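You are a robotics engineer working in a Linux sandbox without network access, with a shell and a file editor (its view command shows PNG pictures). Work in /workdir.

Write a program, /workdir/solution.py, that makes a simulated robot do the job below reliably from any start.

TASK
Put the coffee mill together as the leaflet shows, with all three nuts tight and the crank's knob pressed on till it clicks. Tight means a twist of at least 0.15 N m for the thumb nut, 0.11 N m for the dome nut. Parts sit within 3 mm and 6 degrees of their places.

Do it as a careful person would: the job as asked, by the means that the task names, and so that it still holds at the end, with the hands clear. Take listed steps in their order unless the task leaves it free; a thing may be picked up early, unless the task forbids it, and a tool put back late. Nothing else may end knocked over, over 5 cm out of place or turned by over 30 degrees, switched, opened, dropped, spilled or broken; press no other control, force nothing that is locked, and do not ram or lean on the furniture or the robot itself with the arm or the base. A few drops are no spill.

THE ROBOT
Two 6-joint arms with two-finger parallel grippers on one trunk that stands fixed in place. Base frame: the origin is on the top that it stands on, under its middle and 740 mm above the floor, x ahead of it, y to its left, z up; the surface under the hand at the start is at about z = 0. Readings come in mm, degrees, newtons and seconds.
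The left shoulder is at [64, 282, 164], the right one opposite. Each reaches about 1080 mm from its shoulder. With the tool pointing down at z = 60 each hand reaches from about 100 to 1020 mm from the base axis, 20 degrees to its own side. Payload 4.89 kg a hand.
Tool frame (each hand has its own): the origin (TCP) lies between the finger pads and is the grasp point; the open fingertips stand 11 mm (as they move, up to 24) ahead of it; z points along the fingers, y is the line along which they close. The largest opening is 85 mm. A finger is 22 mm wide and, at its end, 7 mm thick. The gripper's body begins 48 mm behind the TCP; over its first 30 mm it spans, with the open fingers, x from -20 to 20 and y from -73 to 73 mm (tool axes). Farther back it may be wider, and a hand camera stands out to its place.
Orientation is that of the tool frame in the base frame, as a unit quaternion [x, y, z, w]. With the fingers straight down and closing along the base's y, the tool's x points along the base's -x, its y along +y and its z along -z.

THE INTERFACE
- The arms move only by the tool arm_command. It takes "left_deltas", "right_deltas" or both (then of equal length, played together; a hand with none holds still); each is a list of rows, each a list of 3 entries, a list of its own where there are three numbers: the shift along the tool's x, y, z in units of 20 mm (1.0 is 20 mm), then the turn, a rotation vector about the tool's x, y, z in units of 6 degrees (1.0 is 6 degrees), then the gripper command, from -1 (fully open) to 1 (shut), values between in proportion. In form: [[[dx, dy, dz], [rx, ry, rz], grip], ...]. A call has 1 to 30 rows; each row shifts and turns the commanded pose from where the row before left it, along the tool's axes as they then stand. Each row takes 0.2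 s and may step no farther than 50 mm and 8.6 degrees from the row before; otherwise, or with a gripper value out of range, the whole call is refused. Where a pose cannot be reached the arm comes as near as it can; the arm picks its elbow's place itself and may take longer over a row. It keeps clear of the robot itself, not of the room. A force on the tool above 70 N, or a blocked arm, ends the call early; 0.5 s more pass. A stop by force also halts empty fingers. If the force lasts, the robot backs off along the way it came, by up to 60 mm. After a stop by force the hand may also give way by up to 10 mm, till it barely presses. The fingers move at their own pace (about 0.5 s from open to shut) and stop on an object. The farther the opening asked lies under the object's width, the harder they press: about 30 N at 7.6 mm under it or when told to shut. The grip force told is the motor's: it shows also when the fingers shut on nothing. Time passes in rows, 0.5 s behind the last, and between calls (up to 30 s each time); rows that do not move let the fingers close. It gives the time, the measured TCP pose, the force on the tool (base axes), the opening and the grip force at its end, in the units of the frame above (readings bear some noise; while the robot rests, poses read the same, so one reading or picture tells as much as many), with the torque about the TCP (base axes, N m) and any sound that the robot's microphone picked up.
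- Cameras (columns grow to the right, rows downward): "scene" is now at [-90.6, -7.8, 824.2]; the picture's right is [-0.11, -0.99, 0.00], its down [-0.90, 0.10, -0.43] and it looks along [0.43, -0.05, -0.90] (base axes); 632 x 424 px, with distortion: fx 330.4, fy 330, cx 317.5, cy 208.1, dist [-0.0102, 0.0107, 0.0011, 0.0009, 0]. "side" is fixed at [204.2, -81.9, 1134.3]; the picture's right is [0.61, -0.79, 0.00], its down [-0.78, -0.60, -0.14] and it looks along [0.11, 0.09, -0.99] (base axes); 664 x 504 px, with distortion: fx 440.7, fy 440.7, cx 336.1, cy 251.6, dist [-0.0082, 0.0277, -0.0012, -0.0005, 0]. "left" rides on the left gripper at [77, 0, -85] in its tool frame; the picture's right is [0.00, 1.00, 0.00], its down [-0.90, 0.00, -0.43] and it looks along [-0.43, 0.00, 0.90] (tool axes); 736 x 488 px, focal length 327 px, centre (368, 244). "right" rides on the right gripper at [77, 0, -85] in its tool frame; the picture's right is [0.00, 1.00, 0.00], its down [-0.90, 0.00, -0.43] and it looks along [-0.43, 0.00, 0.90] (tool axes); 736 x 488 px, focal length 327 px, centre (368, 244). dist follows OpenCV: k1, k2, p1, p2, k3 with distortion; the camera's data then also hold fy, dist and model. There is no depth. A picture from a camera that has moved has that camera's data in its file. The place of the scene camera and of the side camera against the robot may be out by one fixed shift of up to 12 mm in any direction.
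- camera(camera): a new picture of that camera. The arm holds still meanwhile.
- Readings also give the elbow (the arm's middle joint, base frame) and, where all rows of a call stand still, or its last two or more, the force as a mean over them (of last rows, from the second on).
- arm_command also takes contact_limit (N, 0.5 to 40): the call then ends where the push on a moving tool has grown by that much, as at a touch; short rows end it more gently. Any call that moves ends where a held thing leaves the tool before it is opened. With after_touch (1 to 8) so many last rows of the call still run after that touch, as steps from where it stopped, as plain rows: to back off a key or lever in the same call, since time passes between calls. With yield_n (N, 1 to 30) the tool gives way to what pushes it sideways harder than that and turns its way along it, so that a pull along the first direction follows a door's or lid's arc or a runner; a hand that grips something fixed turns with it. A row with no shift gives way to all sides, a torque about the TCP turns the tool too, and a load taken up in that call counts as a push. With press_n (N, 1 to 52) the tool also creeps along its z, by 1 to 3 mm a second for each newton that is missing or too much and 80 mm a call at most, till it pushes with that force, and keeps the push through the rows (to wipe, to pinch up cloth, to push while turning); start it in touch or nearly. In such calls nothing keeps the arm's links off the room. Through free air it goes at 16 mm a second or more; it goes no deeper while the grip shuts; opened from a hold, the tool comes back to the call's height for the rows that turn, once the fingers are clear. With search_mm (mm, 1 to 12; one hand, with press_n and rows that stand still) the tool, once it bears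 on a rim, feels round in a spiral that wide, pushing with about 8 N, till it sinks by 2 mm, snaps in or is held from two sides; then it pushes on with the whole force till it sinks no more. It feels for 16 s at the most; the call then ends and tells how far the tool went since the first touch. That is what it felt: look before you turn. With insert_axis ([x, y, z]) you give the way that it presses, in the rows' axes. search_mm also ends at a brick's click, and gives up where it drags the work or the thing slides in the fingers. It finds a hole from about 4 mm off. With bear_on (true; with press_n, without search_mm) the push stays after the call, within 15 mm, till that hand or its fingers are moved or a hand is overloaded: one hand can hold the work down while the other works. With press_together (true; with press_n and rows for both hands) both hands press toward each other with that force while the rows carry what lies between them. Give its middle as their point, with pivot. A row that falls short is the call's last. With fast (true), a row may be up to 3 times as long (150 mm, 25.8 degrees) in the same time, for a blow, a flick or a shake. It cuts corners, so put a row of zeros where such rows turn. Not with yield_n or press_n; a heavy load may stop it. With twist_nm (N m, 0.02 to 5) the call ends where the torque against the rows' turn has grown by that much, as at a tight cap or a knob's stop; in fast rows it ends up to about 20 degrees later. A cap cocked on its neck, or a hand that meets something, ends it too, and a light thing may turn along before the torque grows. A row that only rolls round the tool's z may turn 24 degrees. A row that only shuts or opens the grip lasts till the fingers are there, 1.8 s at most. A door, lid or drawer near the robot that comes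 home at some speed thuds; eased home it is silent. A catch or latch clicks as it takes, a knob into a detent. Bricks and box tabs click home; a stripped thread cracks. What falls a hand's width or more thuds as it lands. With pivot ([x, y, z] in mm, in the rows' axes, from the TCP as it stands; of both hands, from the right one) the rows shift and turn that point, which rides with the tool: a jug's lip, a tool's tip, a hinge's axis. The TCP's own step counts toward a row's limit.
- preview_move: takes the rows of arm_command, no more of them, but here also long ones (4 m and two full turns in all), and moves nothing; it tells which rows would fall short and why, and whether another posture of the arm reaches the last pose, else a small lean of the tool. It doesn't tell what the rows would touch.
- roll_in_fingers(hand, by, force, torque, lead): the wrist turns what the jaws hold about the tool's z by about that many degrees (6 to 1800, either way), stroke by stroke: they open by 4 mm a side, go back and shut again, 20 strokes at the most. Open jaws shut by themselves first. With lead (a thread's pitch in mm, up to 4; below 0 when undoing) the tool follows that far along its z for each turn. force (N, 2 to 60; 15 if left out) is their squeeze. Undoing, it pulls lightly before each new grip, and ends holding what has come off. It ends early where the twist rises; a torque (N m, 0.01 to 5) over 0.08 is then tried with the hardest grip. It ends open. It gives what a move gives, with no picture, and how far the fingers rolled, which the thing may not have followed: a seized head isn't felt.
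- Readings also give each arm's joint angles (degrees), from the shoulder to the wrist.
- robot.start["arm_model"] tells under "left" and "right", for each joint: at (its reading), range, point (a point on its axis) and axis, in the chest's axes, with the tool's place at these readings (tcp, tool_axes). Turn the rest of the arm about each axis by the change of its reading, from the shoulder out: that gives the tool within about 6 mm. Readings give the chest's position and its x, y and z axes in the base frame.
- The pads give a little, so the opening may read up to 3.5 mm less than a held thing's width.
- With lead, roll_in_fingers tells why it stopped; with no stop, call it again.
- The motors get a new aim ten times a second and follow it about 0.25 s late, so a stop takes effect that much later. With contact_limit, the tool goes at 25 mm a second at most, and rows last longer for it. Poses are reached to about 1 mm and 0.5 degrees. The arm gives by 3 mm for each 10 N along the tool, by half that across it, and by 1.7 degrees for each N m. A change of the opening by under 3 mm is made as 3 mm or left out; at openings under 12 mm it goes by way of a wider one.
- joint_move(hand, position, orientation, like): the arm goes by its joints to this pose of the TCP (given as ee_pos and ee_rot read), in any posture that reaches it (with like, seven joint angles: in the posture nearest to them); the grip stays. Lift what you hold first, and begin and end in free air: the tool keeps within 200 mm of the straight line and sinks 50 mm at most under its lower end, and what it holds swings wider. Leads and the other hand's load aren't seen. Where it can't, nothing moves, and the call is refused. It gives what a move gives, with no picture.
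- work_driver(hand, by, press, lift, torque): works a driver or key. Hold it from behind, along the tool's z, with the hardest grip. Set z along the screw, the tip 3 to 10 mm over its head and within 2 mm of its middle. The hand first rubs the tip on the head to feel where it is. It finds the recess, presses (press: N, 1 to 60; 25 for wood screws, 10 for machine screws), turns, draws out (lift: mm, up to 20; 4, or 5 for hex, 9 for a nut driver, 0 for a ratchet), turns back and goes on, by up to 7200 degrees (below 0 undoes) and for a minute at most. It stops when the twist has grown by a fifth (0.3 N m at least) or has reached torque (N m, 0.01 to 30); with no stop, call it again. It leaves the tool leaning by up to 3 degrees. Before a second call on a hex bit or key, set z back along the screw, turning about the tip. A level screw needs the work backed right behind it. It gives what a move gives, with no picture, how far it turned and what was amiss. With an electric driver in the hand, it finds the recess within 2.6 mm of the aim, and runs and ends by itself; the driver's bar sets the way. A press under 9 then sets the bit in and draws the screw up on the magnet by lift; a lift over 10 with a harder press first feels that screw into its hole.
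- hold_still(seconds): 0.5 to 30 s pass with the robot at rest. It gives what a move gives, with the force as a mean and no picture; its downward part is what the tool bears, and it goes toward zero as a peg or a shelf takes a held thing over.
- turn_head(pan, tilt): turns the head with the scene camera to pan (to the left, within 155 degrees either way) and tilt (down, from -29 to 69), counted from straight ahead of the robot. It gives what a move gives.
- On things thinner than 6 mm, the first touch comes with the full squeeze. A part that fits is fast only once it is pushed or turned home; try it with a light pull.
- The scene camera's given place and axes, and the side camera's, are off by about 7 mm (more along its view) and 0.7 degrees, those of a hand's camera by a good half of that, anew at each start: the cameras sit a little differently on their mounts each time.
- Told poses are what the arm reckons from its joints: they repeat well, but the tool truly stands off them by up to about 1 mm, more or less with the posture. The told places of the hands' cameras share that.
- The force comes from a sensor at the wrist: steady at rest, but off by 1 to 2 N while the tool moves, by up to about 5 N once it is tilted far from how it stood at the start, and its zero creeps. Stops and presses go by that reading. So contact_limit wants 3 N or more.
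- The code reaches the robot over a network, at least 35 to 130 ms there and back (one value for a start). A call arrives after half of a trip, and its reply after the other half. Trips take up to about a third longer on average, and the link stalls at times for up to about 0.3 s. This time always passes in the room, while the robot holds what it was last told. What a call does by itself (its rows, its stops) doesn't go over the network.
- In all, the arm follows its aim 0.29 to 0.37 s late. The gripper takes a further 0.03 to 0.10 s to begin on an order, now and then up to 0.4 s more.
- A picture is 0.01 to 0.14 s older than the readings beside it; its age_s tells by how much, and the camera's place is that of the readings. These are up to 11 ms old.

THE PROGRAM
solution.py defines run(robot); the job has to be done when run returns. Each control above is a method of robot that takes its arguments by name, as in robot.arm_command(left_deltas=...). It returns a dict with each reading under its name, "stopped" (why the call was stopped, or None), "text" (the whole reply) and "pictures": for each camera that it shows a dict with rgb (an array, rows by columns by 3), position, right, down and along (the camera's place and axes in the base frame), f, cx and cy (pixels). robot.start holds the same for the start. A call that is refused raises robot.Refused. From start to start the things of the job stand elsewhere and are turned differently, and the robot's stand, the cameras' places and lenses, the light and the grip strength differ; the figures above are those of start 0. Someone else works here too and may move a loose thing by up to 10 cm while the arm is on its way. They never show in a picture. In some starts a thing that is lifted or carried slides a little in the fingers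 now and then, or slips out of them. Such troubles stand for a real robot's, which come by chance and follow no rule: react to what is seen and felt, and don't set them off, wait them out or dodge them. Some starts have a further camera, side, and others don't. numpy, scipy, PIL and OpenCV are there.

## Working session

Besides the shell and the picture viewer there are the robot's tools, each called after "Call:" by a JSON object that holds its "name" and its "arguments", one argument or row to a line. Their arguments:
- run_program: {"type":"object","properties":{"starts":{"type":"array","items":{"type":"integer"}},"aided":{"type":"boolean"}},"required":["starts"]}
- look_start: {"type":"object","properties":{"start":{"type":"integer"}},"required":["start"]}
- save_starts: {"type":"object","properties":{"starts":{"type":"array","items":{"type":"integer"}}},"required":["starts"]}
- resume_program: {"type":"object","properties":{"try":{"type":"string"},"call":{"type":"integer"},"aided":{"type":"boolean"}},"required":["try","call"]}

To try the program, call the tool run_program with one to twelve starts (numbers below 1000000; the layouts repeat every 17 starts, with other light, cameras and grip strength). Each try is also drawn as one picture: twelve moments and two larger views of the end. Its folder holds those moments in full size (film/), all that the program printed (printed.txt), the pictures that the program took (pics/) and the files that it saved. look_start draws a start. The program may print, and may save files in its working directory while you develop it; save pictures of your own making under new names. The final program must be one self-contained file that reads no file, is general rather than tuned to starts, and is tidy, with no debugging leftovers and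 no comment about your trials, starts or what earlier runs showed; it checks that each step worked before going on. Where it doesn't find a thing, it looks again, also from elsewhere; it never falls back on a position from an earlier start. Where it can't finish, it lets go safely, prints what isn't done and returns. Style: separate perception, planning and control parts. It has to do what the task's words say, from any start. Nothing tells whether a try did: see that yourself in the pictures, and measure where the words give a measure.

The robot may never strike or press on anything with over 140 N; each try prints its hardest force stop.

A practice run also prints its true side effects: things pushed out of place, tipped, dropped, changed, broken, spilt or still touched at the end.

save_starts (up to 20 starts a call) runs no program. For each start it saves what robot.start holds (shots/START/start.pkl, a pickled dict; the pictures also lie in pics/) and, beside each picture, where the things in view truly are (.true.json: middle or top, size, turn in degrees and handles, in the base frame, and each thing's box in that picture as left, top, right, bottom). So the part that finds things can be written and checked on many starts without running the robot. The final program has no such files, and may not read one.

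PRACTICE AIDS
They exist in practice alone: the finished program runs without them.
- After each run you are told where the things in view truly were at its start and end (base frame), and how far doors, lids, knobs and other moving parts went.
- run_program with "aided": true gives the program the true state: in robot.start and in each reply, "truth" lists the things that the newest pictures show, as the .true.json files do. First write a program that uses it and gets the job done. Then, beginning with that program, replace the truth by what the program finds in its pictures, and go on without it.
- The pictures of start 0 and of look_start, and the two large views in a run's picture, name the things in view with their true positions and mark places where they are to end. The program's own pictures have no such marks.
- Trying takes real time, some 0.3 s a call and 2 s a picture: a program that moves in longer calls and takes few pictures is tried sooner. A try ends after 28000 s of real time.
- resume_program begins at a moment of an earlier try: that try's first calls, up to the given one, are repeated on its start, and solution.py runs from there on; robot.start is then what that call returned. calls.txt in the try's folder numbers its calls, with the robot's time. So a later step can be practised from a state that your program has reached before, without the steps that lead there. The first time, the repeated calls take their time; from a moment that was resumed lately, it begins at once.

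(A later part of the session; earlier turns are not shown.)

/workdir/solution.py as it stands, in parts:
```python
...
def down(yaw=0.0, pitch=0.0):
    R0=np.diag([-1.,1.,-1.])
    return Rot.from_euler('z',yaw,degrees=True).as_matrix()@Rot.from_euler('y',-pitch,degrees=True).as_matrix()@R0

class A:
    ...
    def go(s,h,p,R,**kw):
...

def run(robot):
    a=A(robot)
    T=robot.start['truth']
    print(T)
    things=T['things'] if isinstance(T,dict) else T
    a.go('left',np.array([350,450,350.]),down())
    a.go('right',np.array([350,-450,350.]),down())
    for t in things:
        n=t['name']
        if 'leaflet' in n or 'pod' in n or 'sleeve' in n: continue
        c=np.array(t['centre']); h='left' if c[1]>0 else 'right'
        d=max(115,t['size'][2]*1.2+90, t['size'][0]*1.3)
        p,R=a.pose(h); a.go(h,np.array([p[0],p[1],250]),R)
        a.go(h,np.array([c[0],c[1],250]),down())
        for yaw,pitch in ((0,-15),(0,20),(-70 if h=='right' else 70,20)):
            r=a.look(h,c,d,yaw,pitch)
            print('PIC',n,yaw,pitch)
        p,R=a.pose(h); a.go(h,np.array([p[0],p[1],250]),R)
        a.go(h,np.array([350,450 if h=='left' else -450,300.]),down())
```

View /workdir/v/b.png

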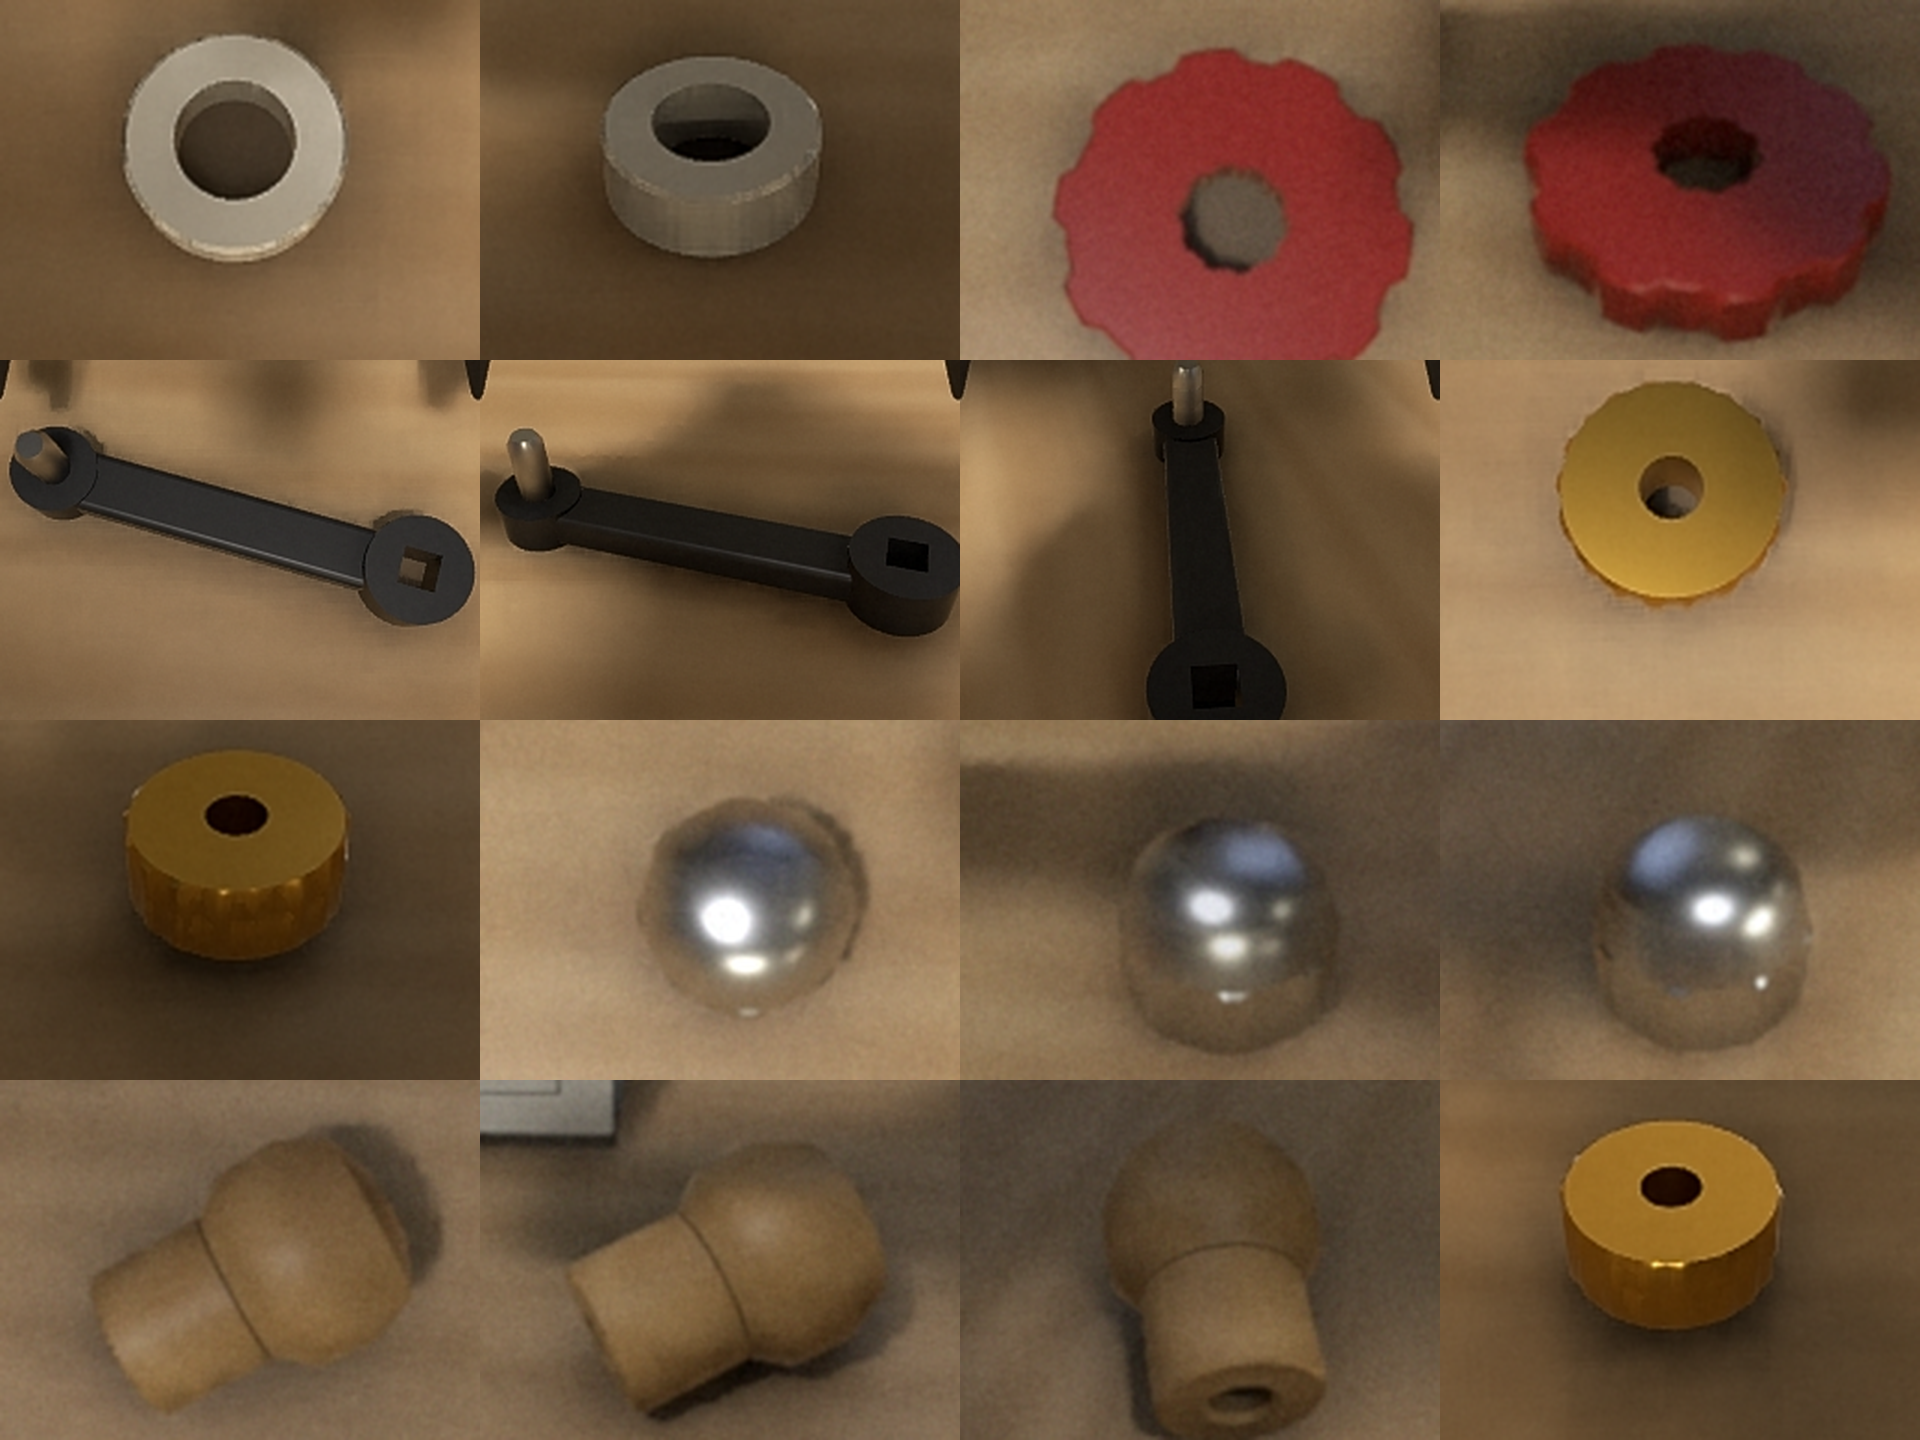

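```bash
cd /workdir; python3 - <<'E'
s=open('solution.py').read()
i=s.index('def run(robot)')
s=s[:i]+'''
def run(robot):
    a=A(robot)
    h='right'
    def show(tag):
        L=a.last
        print(tag,L['time_s'],L[h+'_ee_pos'],L[h+'_ee_rot'],L[h+'_joint angles'],L[h+'_contact_force'],L[h+'_finger_gap'],L[h+'_grasp_force'])
    P=np.array([300,-250,250.])
    a.go(h,P,down()); show('go')
    for i in range(2):
        a.last=robot.hold_still(seconds=0.5); show('hold')
    for i in range(3):
        a.last=robot.arm_command(right_deltas=[[[0,0,0],[0,0,0],-1]]); show('zero')
    for i in range(6):
        a.last=robot.arm_command(right_deltas=[[[0,0.01,0],[0,0,0],-1]]); show('y+0.2')
    for i in range(4):
        a.last=robot.arm_command(right_deltas=[[[0,-0.025,0],[0,0,0],-1]]); show('y-0.5')
    for i in range(4):
        a.go(h,P,down()); show('go')
    for i in range(4):
        a.last=robot.arm_command(right_deltas=[[[0,0,0.25],[0,0,0],-1]]); show('z+5')
    for i in range(3):
        a.last=robot.arm_command(right_deltas=[[[0,0,-0.5],[0,0,0],-1]],contact_limit=5); show('z-10 cl')
    for i in range(3):
        a.last=robot.arm_command(right_deltas=[[[0,0,0],[0,0,3.9],-1]]*2); show('roll')
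    for g in (-0.5,0,0.3,0.5,0.7,0.9,1,0.5,-1):
        a.last=robot.arm_command(right_deltas=[[[0,0,0],[0,0,0],g]]); show('grip %s'%g)
        robot.camera(camera=h)
    print(robot.preview_move(right_deltas=[[[10,-5,10],[0,0,0],-1]]))
    print(robot.preview_move(right_deltas=[[[0,0,5],[0,0,0],-1]]))
    print([x for x in dir(robot)])
'''
open('solution.py','w').write(s)
E
```

```text
(no output)
```

Call:
{"name": "run_program", "arguments": {
  "starts": [5]
}}

```text
start 5: the program ran to its end; ended at 45 s after 50 calls; force stops 0; side effects: none; picture: runs/005_start5/film.png
truly, at the start (base frame, mm): coffee mill case middle [346.0, -7.0, 74.0], turned 57.0 degrees; grounds drawer middle [81.0, 187.0, 23.0], turned 47.0 degrees; burr shaft middle [399.0, -381.0, 58.0], turned -173.0 degrees; ring burr middle [234.0, -341.0, 10.0], turned -92.0 degrees; copper hopper middle [386.0, -177.0, 20.0], turned -77.0 degrees; mill bridge middle [496.0, 263.0, 5.0], turned 63.0 degrees; nylon bush middle [374.0, 123.0, 5.0], turned 12.0 degrees; setting wheel middle [198.0, -75.0, 4.0], turned -136.0 degrees; mill crank middle [321.0, 233.0, 13.0], turned 74.0 degrees; thumb nut middle [472.0, 49.0, 7.0], turned 27.0 degrees; thumb nut middle [223.0, 10.0, 7.0], turned 89.0 degrees; dome nut middle [224.0, -160.0, 10.0], turned 116.0 degrees; crank knob middle [478.0, -320.0, 15.0], turned 117.0 degrees; mill leaflet middle [619.0, -90.0, 133.0], turned -90.0 degrees
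truly, at the end (base frame, mm): coffee mill case middle [346.0, -7.0, 74.0], turned 57.0 degrees; grounds drawer middle [81.0, 187.0, 23.0], turned 47.0 degrees; burr shaft middle [399.0, -381.0, 58.0], turned -173.0 degrees; ring burr middle [234.0, -341.0, 10.0], turned -92.0 degrees; copper hopper middle [386.0, -177.0, 20.0], turned -77.0 degrees; mill bridge middle [496.0, 263.0, 5.0], turned 63.0 degrees; nylon bush middle [374.0, 123.0, 5.0], turned 12.0 degrees; setting wheel middle [198.0, -75.0, 4.0], turned -136.0 degrees; mill crank middle [321.0, 233.0, 13.0], turned 74.0 degrees; thumb nut middle [472.0, 49.0, 7.0], turned 27.0 degrees; thumb nut middle [223.0, 10.0, 7.0], turned 89.0 degrees; dome nut middle [224.0, -160.0, 10.0], turned 116.0 degrees; crank knob middle [478.0, -320.0, 15.0], turned 117.0 degrees; mill leaflet middle [619.0, -90.0, 133.0], turned -90.0 degrees
.001] [8.2, -32.6, 0.0, 127.0, 94.3, 89.9, 8.1] [0.0, -0.3, 0.4] 85.1 0.1
z-10 cl 28.6 [299.8, -250.2, 260.0] [0.0, 1.0, 0.0, -0.001] [8.2, -32.7, 0.0, 125.5, 92.7, 89.9, 8.1] [-0.1, 0.0, -0.2] 85.1 0.1
roll 29.8 [299.9, -250.3, 259.8] [0.397, 0.918, 0.0, -0.001] [8.2, -32.7, 0.0, 125.5, 92.7, 90.0, 54.9] [-0.8, 0.2, 0.0] 85.1 0.1
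roll 31.0 [299.9, -250.3, 259.7] [0.729, 0.685, -0.001, -0.001] [8.2, -32.6, 0.0, 125.5, 92.7, 90.0, 101.8] [-0.3, 0.1, 0.6] 85.1 0.1
roll 32.1 [299.9, -250.3, 259.6] [0.941, 0.337, -0.001, -0.001] [8.1, -32.7, 0.0, 125.5, 92.7, 89.9, 148.7] [-0.1, -0.2, -0.1] 85.1 0.1
grip -0.5 33.3 [299.9, -250.3, 259.6] [0.941, 0.337, -0.001, -0.001] [8.1, -32.7, 0.0, 125.5, 92.7, 89.9, 148.6] [-0.3, -0.2, -0.1] 64.0 0.1
grip 0 34.6 [300.0, -250.3, 259.5] [0.941, 0.337, -0.001, -0.001] [8.1, -32.7, 0.0, 125.5, 92.7, 89.9, 148.6] [-0.1, -0.1, 0.1] 42.0 0.0
grip 0.3 35.9 [300.0, -250.3, 259.5] [0.941, 0.337, -0.001, -0.001] [8.1, -32.7, 0.0, 125.6, 92.7, 89.9, 148.6] [-0.1, -0.3, -0.2] 29.9 0.1
grip 0.5 37.2 [300.0, -250.3, 259.5] [0.941, 0.337, -0.001, -0.001] [8.1, -32.7, 0.0, 125.6, 92.7, 89.9, 148.6] [-0.1, -0.1, 0.0] 21.1 0.0
grip 0.7 38.6 [300.0, -250.3, 260.1] [0.941, 0.337, -0.001, -0.001] [8.1, -32.7, 0.0, 125.5, 92.6, 89.9, 148.6] [0.1, -0.6, -0.2] 13.2 0.1
grip 0.9 39.9 [300.0, -250.3, 260.1] [0.941, 0.337, -0.001, -0.001] [8.1, -32.6, 0.0, 125.5, 92.6, 89.9, 148.6] [0.1, -0.4, 0.1] 4.4 0.0
grip 1 41.2 [300.0, -250.3, 260.0] [0.941, 0.337, -0.001, -0.001] [8.1, -32.6, 0.0, 125.5, 92.6, 89.9, 148.6] [0.1, -0.7, -0.1] 0.0 21.9
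grip 0.5 42.5 [300.0, -250.3, 260.0] [0.941, 0.337, -0.001, -0.001] [8.1, -32.6, 0.0, 125.5, 92.6, 89.9, 148.6] [0.1, -0.4, -0.2] 20.9 0.0
grip -1 44.4 [300.0, -250.3, 260.0] [0.941, 0.337, -0.001, -0.001] [8.1, -32.6, 0.0, 125.5, 92.6, 89.9, 148.6] [-0.1, -0.6, -0.1] 85.1 0.1
{'stopped': None, 'text': 'every row is in reach', 'every row is in reach': '', 'pictures': {}}
{'stopped': None, 'text': 'every row is in reach', 'every row is in reach': '', 'pictures': {}}
['Refused', '__class__', '__delattr__', '__dict__', '__dir__', '__doc__', '__eq__', '__firstlineno__', '__format__', '__ge__', '__getattr__', '__getattribute__', '__getstate__', '__gt__', '__hash__', '__init__', '__init_subclass__', '__le__', '__lt__', '__module__', '__ne__', '__new__', '__reduce__', '__reduce_ex__', '__repr__', '__setattr__', '__sizeof__', '__static_attributes__', '__str__', '__subclasshook__', '__weakref__', '_answer', '_n', 'start']
```

```bash
cd /workdir; cut -c1-900 runs/005_start5/printed.txt
```

```text
right err [-0.9  0.2  0.1] [0.11 0.   0.  ] None [] 2.6
go 2.6 [299.1, -249.8, 250.1] [0.0, 1.0, -0.001, 0.0] [8.3, -32.6, 0.0, 127.0, 94.3, 90.1, 8.3] [-0.2, -0.2, 0.4] 85.1 0.1
hold 3.7 [299.6, -250.0, 250.3] [0.0, 1.0, 0.0, -0.001] [8.2, -32.5, 0.0, 126.9, 94.2, 89.9, 8.2] [-0.1, -0.4, 0.5] 85.1 0.1
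hold 4.8 [299.6, -250.0, 250.3] [0.0, 1.0, 0.0, -0.001] [8.2, -32.6, 0.0, 126.9, 94.2, 89.9, 8.2] [-0.4, -0.5, 0.6] 85.1 0.0
zero 5.8 [299.6, -250.0, 250.3] [0.0, 1.0, 0.0, -0.001] [8.2, -32.6, 0.0, 126.9, 94.2, 89.9, 8.2] [-0.2, -0.4, 0.5] 85.1 0.1
zero 6.8 [299.6, -250.0, 250.3] [0.0, 1.0, 0.0, -0.001] [8.2, -32.6, 0.0, 126.9, 94.2, 89.9, 8.2] [-0.3, -0.5, 0.4] 85.1 0.0
zero 7.8 [299.6, -250.0, 250.3] [0.0, 1.0, 0.0, -0.001] [8.2, -32.6, 0.0, 126.9, 94.2, 89.9, 8.2] [-0.5, -0.4, 0.5] 85.1 0.0
y+0.2 8.7 [299.6, -250.0, 250.3] [0.0, 1.0, 0.0, -0.001] [8.2, -32.6, 0.0, 126.9, 94.2, 89.9, 8.2] [-0.1, -0.6, 0.5] 85.1 0.2
y+0.2 9.7 [299.6, -250.0, 250.3] [0.0, 1.0, 0.0, -0.001] [8.2, -32.6, 0.0, 126.9, 94.2, 89.9, 8.2] [0.0, -0.4, 0.4] 85.1 0.2
y+0.2 10.7 [299.6, -250.0, 250.3] [0.0, 1.0, 0.0, -0.001] [8.2, -32.6, 0.0, 126.9, 94.2, 89.9, 8.2] [-0.2, -0.3, 0.6] 85.1 0.1
y+0.2 11.6 [299.8, -249.2, 250.2] [0.0, 1.0, 0.0, -0.001] [8.4, -32.4, 0.0, 126.9, 94.3, 89.9, 8.4] [-0.3, -0.2, 0.5] 85.1 0.1
y+0.2 12.6 [299.8, -249.2, 250.2] [0.0, 1.0, 0.0, -0.001] [8.4, -32.4, 0.0, 126.9, 94.3, 89.9, 8.4] [-0.3, -0.2, 0.4] 85.1 0.1
y+0.2 13.5 [299.8, -249.2, 250.2] [0.0, 1.0, 0.0, -0.001] [8.4, -32.4, 0.0, 126.9, 94.3, 89.9, 8.4] [0.0, -0.2, 0.4] 85.1 0.1
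y-0.5 14.5 [299.8, -249.2, 250.2] [0.0, 1.0, 0.0, -0.001] [8.4, -32.4, 0.0, 126.9, 94.3, 89.9, 8.4] [-0.1, -0.2, 0.5] 85.1 0.0
y-0.5 15.5 [300.0, -250.0, 250.1] [0.0, 1.0, 0.0, -0.001] [8.1, -32.6, 0.0, 126.9, 94.2, 89.9, 8.1] [-0.4, 0.0, 0.9] 85.1 0.0
y-0.5 16.4 [300.1, -250.0, 250.1] [0.0, 1.0, 0.0, -0.001] [8.2, -32.5, 0.0, 126.9, 94.2, 89.9, 8.1] [-0.3, 0.2, 0.8] 85.1 0.1
y-0.5 17.4 [299.7, -251.0, 250.1] [0.0, 1.0, 0.0, -0.001] [7.9, -32.7, 0.0, 127.0, 94.2, 89.9, 7.9] [-0.4, 0.4, 0.7] 85.1 0.1
right err [-0.1  0.1  0. ] [0.   0.11 0.  ] None [] 18.4
go 18.4 [299.9, -249.9, 250.0] [0.0, 1.0, 0.0, -0.001] [8.2, -32.5, 0.0, 126.9, 94.2, 90.0, 8.2] [-0.4, -0.5, 0.4] 85.1 0.1
right err [-0.3  0.1  0. ] [-0.11 -0.34  0.  ] None [] 19.4
go 19.4 [299.7, -249.9, 250.0] [0.0, 1.0, 0.001, 0.003] [8.2, -32.9, 0.0, 127.2, 94.7, 90.0, 8.2] [-0.3, -0.1, 0.0] 85.1 0.1
right err [0.7 0.1 0. ] [0.   0.11 0.  ] None [] 20.3
go 20.3 [300.7, -249.9, 250.0] [0.0, 1.0, 0.0, -0.001] [8.1, -32.4, 0.0, 126.9, 94.3, 89.9, 8.1] [-0.1, -0.1, 0.6] 85.1 0.0
right err [-0.1 -0.2  0.1] [0.   0.11 0.  ] None [] 21.3
go 21.3 [299.9, -250.2, 250.1] [0.0, 1.0, 0.0, -0.001] [8.2, -32.6, 0.0, 126.9, 94.3, 89.9, 8.1] [-0.4, -0.1, 0.6] 85.1 0.1
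z+5 22.2 [300.1, -250.1, 244.7] [0.0, 1.0, 0.0, -0.002] [8.2, -32.5, 0.0, 127.7, 95.0, 89.9, 8.1] [-0.4, -0.4, 0.7] 85.1 0.1
z+5 23.2 [300.1, -250.0, 240.3] [0.0, 1.0, 0.0, -0.001] [8.2, -32.4, 0.0, 128.3, 95.8, 89.9, 8.1] [0.1, 0.7, 0.5] 85.1 0.1
z+5 24.2 [300.1, -250.1, 234.7] [0.0, 1.0, 0.0, -0.002] [8.2, -32.3, 0.0, 129.0, 96.6, 89.9, 8.1] [-0.5, -0.2, 0.6] 85.1 0.1
z+5 25.1 [299.9, -250.0, 230.1] [0.0, 1.0, 0.0, -0.001] [8.2, -32.2, 0.0, 129.7, 97.4, 89.9, 8.1] [0.0, 0.2, 1.2] 85.1 0.2
z-10 cl 26.3 [300.1, -250.0, 239.9] [0.0, 1.0, 0.0, -0.001] [8.2, -32.4, 0.0, 128.4, 95.9, 89.9, 8.1] [-0.7, -0.1, 0.2] 85.1 0.0
z-10 cl 27.5 [299.9, -250.1, 249.9] [0.0, 1.0, 0.0, -0.001] [8.2, -32.6, 0.0, 127.0, 94.3, 89.9, 8.1] [0.0, -0.3, 0.4] 85.1 0.1
z-10 cl 28.6 [299.8, -250.2, 260.0] [0.0, 1.0, 0.0, -0.001] [8.2, -32.7, 0.0, 125.5, 92.7, 89.9, 8.1] [-0.1, 0.0, -0.2] 85.1 0.1
roll 29.8 [299.9, -250.3, 259.8] [0.397, 0.918, 0.0, -0.001] [8.2, -32.7, 0.0, 125.5, 92.7, 90.0, 54.9] [-0.8, 0.2, 0.0] 85.1 0.1
roll 31.0 [299.9, -250.3, 259.7] [0.729, 0.685, -0.001, -0.001] [8.2, -32.6, 0.0, 125.5, 92.7, 90.0, 101.8] [-0.3, 0.1, 0.6] 85.1 0.1
roll 32.1 [299.9, -250.3, 259.6] [0.941, 0.337, -0.001, -0.001] [8.1, -32.7, 0.0, 125.5, 92.7, 89.9, 148.7] [-0.1, -0.2, -0.1] 85.1 0.1
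grip -0.5 33.3 [299.9, -250.3, 259.6] [0.941, 0.337, -0.001, -0.001] [8.1, -32.7, 0.0, 125.5, 92.7, 89.9, 148.6] [-0.3, -0.2, -0.1] 64.0 0.1
grip 0 34.6 [300.0, -250.3, 259.5] [0.941, 0.337, -0.001, -0.001] [8.1, -32.7, 0.0, 125.5, 92.7, 89.9, 148.6] [-0.1, -0.1, 0.1] 42.0 0.0
grip 0.3 35.9 [300.0, -250.3, 259.5] [0.941, 0.337, -0.001, -0.001] [8.1, -32.7, 0.0, 125.6, 92.7, 89.9, 148.6] [-0.1, -0.3, -0.2] 29.9 0.1
grip 0.5 37.2 [300.0, -250.3, 259.5] [0.941, 0.337, -0.001, -0.001] [8.1, -32.7, 0.0, 125.6, 92.7, 89.9, 148.6] [-0.1, -0.1, 0.0] 21.1 0.0
grip 0.7 38.6 [300.0, -250.3, 260.1] [0.941, 0.337, -0.001, -0.001] [8.1, -32.7, 0.0, 125.5, 92.6, 89.9, 148.6] [0.1, -0.6, -0.2] 13.2 0.1
grip 0.9 39.9 [300.0, -250.3, 260.1] [0.941, 0.337, -0.001, -0.001] [8.1, -32.6, 0.0, 125.5, 92.6, 89.9, 148.6] [0.1, -0.4, 0.1] 4.4 0.0
grip 1 41.2 [300.0, -250.3, 260.0] [0.941, 0.337, -0.001, -0.001] [8.1, -32.6, 0.0, 125.5, 92.6, 89.9, 148.6] [0.1, -0.7, -0.1] 0.0 21.9
grip 0.5 42.5 [300.0, -250.3, 260.0] [0.941, 0.337, -0.001, -0.001] [8.1, -32.6, 0.0, 125.5, 92.6, 89.9, 148.6] [0.1, -0.4, -0.2] 20.9 0.0
grip -1 44.4 [300.0, -250.3, 260.0] [0.941, 0.337, -0.001, -0.001] [8.1, -32.6, 0.0, 125.5, 92.6, 89.9, 148.6] [-0.1, -0.6, -0.1] 85.1 0.1
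{'stopped': None, 'text': 'every row is in reach', 'every row is in reach': '', 'pictures': {}}
{'stopped': None, 'text': 'every row is in reach', 'every row is in reach': '', 'pictures': {}}
['Refused', '__class__', '__delattr__', '__dict__', '__dir__', '__doc__', '__eq__', '__firstlineno__', '__format__', '__ge__', '__getattr__', '__getattribute__', '__getstate__', '__gt__', '__hash__', '__init__', '__init_subclass__', '__le__', '__lt__', '__module__', '__ne__', '__new__', '__reduce__', '__reduce_ex__', '__repr__', '__setattr__', '__sizeof__', '__static_attributes__', '__str__', '__subclasshook__', '__weakref__', '_answer', '_n', 'start']
```

```bash
mkdir -p /workdir/src /workdir/dev; cd /workdir; cat > src/00_head.py <<'E'
"""Assembles the coffee mill, step by step as its leaflet shows.

The file has four parts: geometry (poses and solid models), perception (finding
and measuring things in pictures), planning (reach, clearance, choice of grasps)
and control (arm commands and the assembly steps).  Lengths are in mm, angles in
degrees, forces in N; poses are 4 x 4 matrices in the robot's base frame.
"""
import itertools

import cv2
import numpy as np
from scipy import ndimage
from scipy.optimize import least_squares
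from scipy.spatial.transform import Rotation

HANDS = ("left", "right")


class StepFailed(Exception):
    """A step did not work out; the message says what was seen or felt."""


# =============================================================================
# Geometry
# =============================================================================

def shift(x=0.0, y=0.0, z=0.0):
    pose = np.eye(4)
    pose[:3, 3] = x, y, z
    return pose


def turn(axis, degrees):
    c, s = np.cos(np.radians(degrees)), np.sin(np.radians(degrees))
    i, j = {"x": (1, 2), "y": (2, 0), "z": (0, 1)}[axis]
    pose = np.eye(4)
    pose[i, i], pose[i, j], pose[j, i], pose[j, j] = c, -s, s, c
    return pose


def twist(values):
    """Pose from a shift (3 values) and a rotation vector in degrees (3 values)."""
    pose = shift(*values[:3])
    pose[:3, :3] = cv2.Rodrigues(np.radians(np.asarray(values[3:], float)))[0]
    return pose


def untwist(pose):
    return np.r_[pose[:3, 3], Rotation.from_matrix(pose[:3, :3]).as_rotvec(degrees=True)]


def inverse(pose):
    back = np.eye(4)
    back[:3, :3] = pose[:3, :3].T
    back[:3, 3] = -pose[:3, :3].T @ pose[:3, 3]
    return back


def apply(pose, points):
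    return np.asarray(points, float) @ pose[:3, :3].T + pose[:3, 3]


def flat_pose(x, y, yaw=0.0, z=0.0):
    return shift(x, y, z) @ turn("z", yaw)


def yaw_of(pose):
    return np.degrees(np.arctan2(pose[1, 0], pose[0, 0]))


def wrap(degrees, period=360.0):
    return (degrees + period / 2) % period - period / 2


def unit(vector):
    return vector / np.maximum(np.linalg.norm(vector, axis=-1, keepdims=True), 1e-9)


def tool_pose(point, yaw=0.0, lean=0.0):
    """Fingers down at `point`; the camera faces along `yaw`, and `lean` tips the fingers that way."""
    return shift(*point) @ turn("z", yaw) @ turn("y", 180.0 - lean)


def tool_yaw(pose):
    return np.degrees(np.arctan2(-pose[0, 1], pose[1, 1]))


def raised(pose, height):
    return shift(z=height) @ pose


def between(start, end, step=40.0, swing=8.0):
    """Poses along the straight way from `start` (left out) to `end`."""
    travel = end[:3, 3] - start[:3, 3]
    spin = untwist(inverse(start) @ end)[3:]
    count = int(max(1, np.ceil(np.linalg.norm(travel) / step), np.ceil(np.linalg.norm(spin) / swing)))
    return [shift(*(travel * k / count)) @ start @ twist(np.r_[0, 0, 0, spin * k / count])
            for k in range(1, count + 1)]

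E
cat > dev/kin0.py <<'E'

class Kinematics:
    """Closed-form kinematics of one arm, elbow up and wrist down."""
    UPPER, FORE, OFFSET, WRIST, TOOL = 425.0, 392.0, 134.0, 100.0, 242.0
    LIMITS = np.array([[-165, 165], [-90, 107], [10, 158], [-60, 265], [22, 158], [-171, 171]], float)

    def __init__(self, start, hand):
        self.side = -1.0 if hand == "left" else 1.0
        self.shoulder = np.add(start["arm_model"][hand]["point"][0], start["chest position"])

    def solve(self, pose):
        """Joint angles for a tool pose, or None where it is out of reach."""
        x_axis, z_axis = pose[:3, 0], pose[:3, 2]
        wrist = pose[:3, 3] - self.TOOL * z_axis - self.shoulder
        radius = np.hypot(wrist[0], wrist[1])
        if radius < self.OFFSET + 40:
            return None
        heading = np.arctan2(wrist[1], wrist[0]) - np.arcsin(self.side * self.OFFSET / radius)
        ahead = np.array([np.cos(heading), np.sin(heading), 0.0])
        across = np.array([-ahead[1], ahead[0], 0.0])
        roll = np.arcsin(np.clip(-self.side * z_axis @ across, -1, 1))
        pitch = np.arctan2(-z_axis @ ahead, -z_axis[2])
        link = np.cos(pitch) * ahead - [0, 0, np.sin(pitch)]
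        out, up = (wrist - self.WRIST * link) @ ahead, (wrist - self.WRIST * link)[2]
        bend = (out ** 2 + up ** 2 - self.UPPER ** 2 - self.FORE ** 2) / (2 * self.UPPER * self.FORE)
        if abs(bend) > 1:
            return None
        elbow = np.arccos(bend)
        lift = np.arctan2(out, up) - np.arctan2(self.FORE * np.sin(elbow), self.UPPER + self.FORE * bend)
        spin = np.arctan2(np.cross(-link, x_axis) @ z_axis, -link @ x_axis)
        joints = np.degrees([self.side * heading, lift, elbow, lift + elbow - pitch, np.pi / 2 + roll, self.side * spin])
        inside = np.all(joints >= self.LIMITS[:, 0]) and np.all(joints <= self.LIMITS[:, 1])
        return joints if inside else None

    def chain(self, joints):
        """The tool pose and the joints' places: shoulder, elbow and the three of the wrist."""
        base, lift, elbow, nod, roll, spin = joints
        frame = shift(*self.shoulder) @ turn("z", self.side * base)
        upper = frame @ turn("y", lift)
        fore = upper @ shift(z=self.UPPER) @ turn("y", elbow)
        first = fore @ shift(z=self.FORE) @ turn("y", -nod)
        second = first @ shift(y=self.side * self.OFFSET)
        third = second @ shift(x=self.WRIST) @ turn("x", self.side * (90 - roll)) @ turn("y", 180)
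        tool = third @ turn("z", self.side * spin) @ shift(z=self.TOOL)
        return tool, [f[:3, 3] for f in (frame, fore, first, second, third)], self.side * frame[:3, 1]

E
cat > dev/test_kin.py <<'E'
exec(open('src/00_head.py').read()); exec(open('dev/kin0.py').read())
import pickle
for s in (0,3,4):
    d=pickle.load(open(f'shots/{s}/start.pkl','rb'))
    for h in HANDS:
        K=Kinematics(d,h)
        P=shift(*d[h+'_ee_pos']);P[:3,:3]=Rotation.from_quat(d[h+'_ee_rot']).as_matrix()
        q=K.solve(P); print(np.round(q,1),d[h+'_joint angles'],np.abs(K.chain(q)[0]-P).max())
        P=tool_pose([300,0,100],50,35); q=K.solve(P); print(np.round(q,1),np.abs(K.chain(q)[0]-P).max(), tool_yaw(P))
print(tool_pose([0,0,0],0,20).round(2))
E
python3 dev/test_kin.py
```

```text
[-1.6  1.2 92.9 94.2 89.9 -1.3] [-1.6, 1.3, 0.0, 92.8, 94.2, 89.9, -1.3] 1.1368683772161603e-13
[ 59.8  17.7 111.4 115.8 122.7 113.8] 2.2737367544323206e-13 50.0
[10.2  0.6 85.6 86.2 90.  10.2] [10.2, 0.6, 0.0, 85.6, 86.2, 90.0, 10.1] 1.1368683772161603e-13
[ 41.7   7.1 144.5 186.2  85.2  -6.8] 1.7053025658242404e-13 50.0
[-28.8   2.   88.6  90.6  90.  -29. ] [-28.8, 2.0, 0.0, 88.6, 90.6, 90.0, -29.0] 2.8421709430404007e-13
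[ 59.9  17.7 111.4 115.7 122.6 113.8] 1.1368683772161603e-13 50.0
[26.3  4.6 79.8 84.5 90.  26.4] [26.3, 4.7, 0.0, 79.8, 84.5, 90.0, 26.5] 7.105427357601002e-14
[ 41.7   7.  144.5 186.2  85.2  -6.8] 1.9895196601282805e-13 50.0
[19.6 16.8 76.9 93.7 90.  19.6] [19.6, 16.8, 0.0, 76.9, 93.7, 90.0, 19.6] 5.684341886080802e-14
[ 59.8  17.7 111.4 115.8 122.6 113.8] 7.105427357601002e-14 50.0
[ -1.  -40.6 112.3  71.7  89.9  -1.2] [-1.0, -40.5, 0.0, 112.3, 71.8, 89.9, -1.1] 5.684341886080802e-14
[ 41.7   7.  144.5 186.2  85.2  -6.8] 2.2737367544323206e-13 50.0
[[-0.94  0.    0.34  0.  ]
 [ 0.    1.    0.    0.  ]
 [-0.34  0.   -0.94  0.  ]
 [ 0.    0.    0.    1.  ]]
```

```bash
cd /workdir; cat > dev/ctl0.py <<'E'
import pickle, time
CAM=np.eye(4); CAM[:3,0]=[0,1,0]; CAM[:3,2]=unit(np.array([-0.4305,0,0.9026])); CAM[:3,1]=np.cross(CAM[:3,2],CAM[:3,0]); CAM[:3,3]=[77,0,-85]
class Arm:
    def __init__(s,robot,hand):
        s.robot,s.hand=robot,hand; s.kin=Kinematics(robot.start,hand); s.note(robot.start); s.aim=s.pose.copy(); s.grip=-1; s.shots=[]
    def note(s,r):
        s.r=r; s.pose=shift(*r[s.hand+'_ee_pos']); s.pose[:3,:3]=Rotation.from_quat(r[s.hand+'_ee_rot']).as_matrix()
        s.force=np.array(r[s.hand+'_contact_force']); s.gap=r[s.hand+'_finger_gap']
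    def play(s,poses,**kw):
        for i in range(0,len(poses),30):
            rows=[]
            for p in poses[i:i+30]:
                t=untwist(inverse(s.aim)@p); s.aim=p
                rows.append([list(t[:3]/20),list(t[3:]/6),float(s.grip)])
            s.note(s.robot.arm_command(**{s.hand+'_deltas':rows},**kw))
            if s.r['stopped']: 
                s.aim=s.pose.copy(); print('stopped',s.r['stopped']); return s.r['stopped']
    def go(s,p,step=40,**kw):
        if s.kin.solve(p) is None: print('no IK'); return 'noik'
        st=s.play(between(s.aim,p,step),**kw)
        e=s.pose[:3,3]-p[:3,3]
        if np.abs(e).max()>0.8: print(s.hand,'err',e.round(1))
        return st
    def jaws(s,w):
        s.grip=float(np.clip(1-w/42.5,-1,1)); s.play([s.aim])
    def over(s,p,z=260):
        a=s.aim.copy(); a[2,3]=max(z,a[2,3]); b=p.copy(); b[2,3]=max(z,b[2,3])
        s.go(a); s.go(b); return s.go(p)
    def shot(s,tag):
        pic=s.robot.camera(camera=s.hand)['pictures'][s.hand]
        s.shots.append(dict(tag=tag,pic=pic,tool=s.pose.copy(),gap=s.gap,hand=s.hand)); return pic
def viewpose(target,dist,yaw,lean):
    T=tool_pose([0,0,0],yaw,lean); C=T@CAM
    return shift(*(np.array(target)-dist*C[:3,2]-C[:3,3]))@T
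E
cat > dev/exp1.py <<'E'
def run(robot):
    L,R=Arm(robot,'left'),Arm(robot,'right')
    L.go(tool_pose([400,330,300])); R.go(tool_pose([400,-300,300]))
    c=[259,-37,86]
    for d,y,l in ((190,0,-25),(190,60,-10),(190,-60,-10),(190,120,0),(190,-120,0),(200,40,25),(200,90,35)):
        if R.over(viewpose(c,d,y,l),200)is None: R.shot('case')
    for d,y,l in ((100,0,-25),(120,90,-10)):
        R.over(viewpose([259,-37,70],d+60,y,l),220); R.shot('hole')
    R.over(viewpose([200,-45,35],170,45,35),200); R.shot('front')
    R.over(tool_pose([400,-300,250]))
    s=[194,-274,10]
    R.over(tool_pose([400,-400,300]))
    L.over(tool_pose([400,100,300],-60)); 
    for d,y,l in ((130,-90,-20),(130,-60,-10),(130,-150,10),(130,-170,25)):
        if L.over(viewpose(s,d,y,l),250) is None: L.shot('shaft')
    L.over(tool_pose([420,150,300],0))
    R.over(viewpose([400,150,380],280,90,45),300)
    for w in (85,30,0):
        L.jaws(w); R.shot('grip')
    L.go(tool_pose([420,150,300],90)); 
    for w in (0,30,85):
        L.jaws(w); R.shot('grip')
    L.go(tool_pose([420,150,300],-90)); R.shot('grip')
    pickle.dump(L.shots+R.shots,open('shots.pkl','wb'))
E
cat src/00_head.py dev/kin0.py dev/ctl0.py dev/exp1.py > solution.py
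```

```text
(no output)
```

Call:
{"name": "run_program", "arguments": {
  "starts": [7]
}}

```text
start 7: the program ran to its end; ended at 94 s after 87 calls; force stops 6, the hardest at 104 N; side effects: none; picture: runs/006_start7/film.png
truly, at the start (base frame, mm): coffee mill case middle [259.0, -37.0, 74.0], turned -81.0 degrees; grounds drawer middle [462.0, 380.0, 23.0], turned 65.0 degrees; burr shaft middle [194.0, -274.0, 10.0], turned 94.0 degrees; ring burr middle [118.0, -32.0, 10.0], turned -25.0 degrees; copper hopper middle [219.0, 137.0, 20.0], turned -171.0 degrees; mill bridge middle [422.0, 197.0, 5.0], turned -95.0 degrees; nylon bush middle [305.0, 95.0, 5.0], turned 106.0 degrees; setting wheel middle [268.0, -306.0, 4.0], turned -108.0 degrees; mill crank middle [229.0, 286.0, 13.0], turned 120.0 degrees; thumb nut middle [265.0, 390.0, 7.0], turned -38.0 degrees; thumb nut middle [28.0, 91.0, 7.0], turned 107.0 degrees; dome nut middle [184.0, -229.0, 10.0], turned -141.0 degrees; crank knob middle [394.0, -93.0, 15.0], turned 5.0 degrees; mill leaflet middle [562.0, 34.0, 133.0], turned -90.0 degrees; spacer sleeve middle [395.0, 535.0, 22.0], turned 90.0 degrees
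truly, at the end (base frame, mm): coffee mill case middle [277.0, -23.0, 74.0], turned -83.0 degrees; grounds drawer middle [462.0, 380.0, 23.0], turned 65.0 degrees; burr shaft middle [194.0, -274.0, 10.0], turned 94.0 degrees; ring burr middle [118.0, -32.0, 10.0], turned -25.0 degrees; copper hopper middle [219.0, 137.0, 20.0], turned -171.0 degrees; mill bridge middle [422.0, 197.0, 5.0], turned -95.0 degrees; nylon bush middle [305.0, 95.0, 5.0], turned 106.0 degrees; setting wheel middle [268.0, -306.0, 4.0], turned -108.0 degrees; mill crank middle [229.0, 286.0, 13.0], turned 120.0 degrees; thumb nut middle [265.0, 390.0, 7.0], turned -38.0 degrees; thumb nut middle [28.0, 91.0, 7.0], turned 107.0 degrees; dome nut middle [184.0, -229.0, 10.0], turned -141.0 degrees; crank knob middle [394.0, -93.0, 15.0], turned 5.0 degrees
right err [ 0.3  0.3 -0.9]
right err [-0.4 -1.2 -0.2]
right err [-0.7 -1.5  0.4]
right err [39.  35.1  0.3]
right err [48.4 43.5  3.3]
right err [38.1 35.  -0.1]
right err [-0.2 68.1 -0.1]
right err [17.2 82.9  7.5]
right err [-9.5 60.6 -3.7]
right err [-101.5  -11.4  -39.2]
right err [-58.7  23.1 -14.2]
right err [-100.8  -11.6  -39.9]
right err [-55.4 -56.1 -46.2]
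right err [-22.8 -29.9 -32.3]
right err [-46.1 -49.4 -42.5]
right err [122.4 -39.9 -13.4]
no IK
right err [ 95.8 -61.7 -25. ]
right err [-137.9  464.1  101.4]
right err [-133.2  467.2  102.9]
right err [-137.2  463.6  101.4]
right err [-94.5 603.4 150.6]
right err [-94.5 603.2 150.7]
left err [ 0.2  0.4 -0.8]
left err [  0.6 175.   -0.2]
left err [  0.5 175.1  -0.2]
left err [  0.6 175.1  -0.2]
left err [206.6 579.9  49.8]
left err [206.6 579.9 266.6]
stopped stopped in row 6 (right hand): the force on the tool passed its limit at 101 N (the readings are from after the stop) (hand on the other arm); the commanded pose is now the measured one
left err [157.8 596.7 182.6]
left err [131.3 520.8 167.6]
left err [131.5 520.6 379.4]
stopped stopped in row 4 (left hand): the force on the tool passed its limit at 96 N (the readings are from after the stop) (hand on the other arm); the commanded pose is now the measured one
left err [122.  519.3 228.1]
left err [128. 424. 189.]
left err [122.6 421.5 388.1]
stopped stopped in row 5 (left hand): the force on the tool passed its limit at 104 N (the readings are from after the stop) (hand on the other arm); the commanded pose is now the measured one
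left err [135.9 411.3 250.1]
left err [120.2 379.2 233.2]
left err [120.1 379.4 435. ]
stopped stopped in row 4 (right hand): the force on the tool passed its limit at 73 N (the readings are from after the stop); the commanded pose is now the measured one
left err [136.7 361.6 277.4]
left err [-89.3 -59.2 221.5]
left err [-89.5 -59.1 221.7]
right err [-125.3  575.4  301.9]
stopped stopped in row 5 (right hand): the force on the tool passed its limit at 77 N (the readings are from after the stop) (hand on the other arm); the commanded pose is now the measured one
right err [-174.5  128.9  106.2]
stopped stopped in row 4 (left hand): the force on the tool passed its limit at 70 N (the readings are from after the stop) (hand on the other arm); the commanded pose is now the measured one
right err [-147.5  112.6   95.7]
left err [-92.9 -74.9 201.1]
left err [-91.2 -73.6 200.4]
```

```bash
cd /workdir; ls runs/006*; cat runs/006*/printed.txt
```

```text
calls.txt
film
film.png
pics
printed.txt
shots.pkl
solution.py
right err [ 0.3  0.3 -0.9]
right err [-0.4 -1.2 -0.2]
right err [-0.7 -1.5  0.4]
right err [39.  35.1  0.3]
right err [48.4 43.5  3.3]
right err [38.1 35.  -0.1]
right err [-0.2 68.1 -0.1]
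right err [17.2 82.9  7.5]
right err [-9.5 60.6 -3.7]
right err [-101.5  -11.4  -39.2]
right err [-58.7  23.1 -14.2]
right err [-100.8  -11.6  -39.9]
right err [-55.4 -56.1 -46.2]
right err [-22.8 -29.9 -32.3]
right err [-46.1 -49.4 -42.5]
right err [122.4 -39.9 -13.4]
no IK
right err [ 95.8 -61.7 -25. ]
right err [-137.9  464.1  101.4]
right err [-133.2  467.2  102.9]
right err [-137.2  463.6  101.4]
right err [-94.5 603.4 150.6]
right err [-94.5 603.2 150.7]
left err [ 0.2  0.4 -0.8]
left err [  0.6 175.   -0.2]
left err [  0.5 175.1  -0.2]
left err [  0.6 175.1  -0.2]
left err [206.6 579.9  49.8]
left err [206.6 579.9 266.6]
stopped stopped in row 6 (right hand): the force on the tool passed its limit at 101 N (the readings are from after the stop) (hand on the other arm); the commanded pose is now the measured one
left err [157.8 596.7 182.6]
left err [131.3 520.8 167.6]
left err [131.5 520.6 379.4]
stopped stopped in row 4 (left hand): the force on the tool passed its limit at 96 N (the readings are from after the stop) (hand on the other arm); the commanded pose is now the measured one
left err [122.  519.3 228.1]
left err [128. 424. 189.]
left err [122.6 421.5 388.1]
stopped stopped in row 5 (left hand): the force on the tool passed its limit at 104 N (the readings are from after the stop) (hand on the other arm); the commanded pose is now the measured one
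left err [135.9 411.3 250.1]
left err [120.2 379.2 233.2]
left err [120.1 379.4 435. ]
stopped stopped in row 4 (right hand): the force on the tool passed its limit at 73 N (the readings are from after the stop); the commanded pose is now the measured one
left err [136.7 361.6 277.4]
left err [-89.3 -59.2 221.5]
left err [-89.5 -59.1 221.7]
right err [-125.3  575.4  301.9]
stopped stopped in row 5 (right hand): the force on the tool passed its limit at 77 N (the readings are from after the stop) (hand on the other arm); the commanded pose is now the measured one
right err [-174.5  128.9  106.2]
stopped stopped in row 4 (left hand): the force on the tool passed its limit at 70 N (the readings are from after the stop) (hand on the other arm); the commanded pose is now the measured one
right err [-147.5  112.6   95.7]
left err [-92.9 -74.9 201.1]
left err [-91.2 -73.6 200.4]
```

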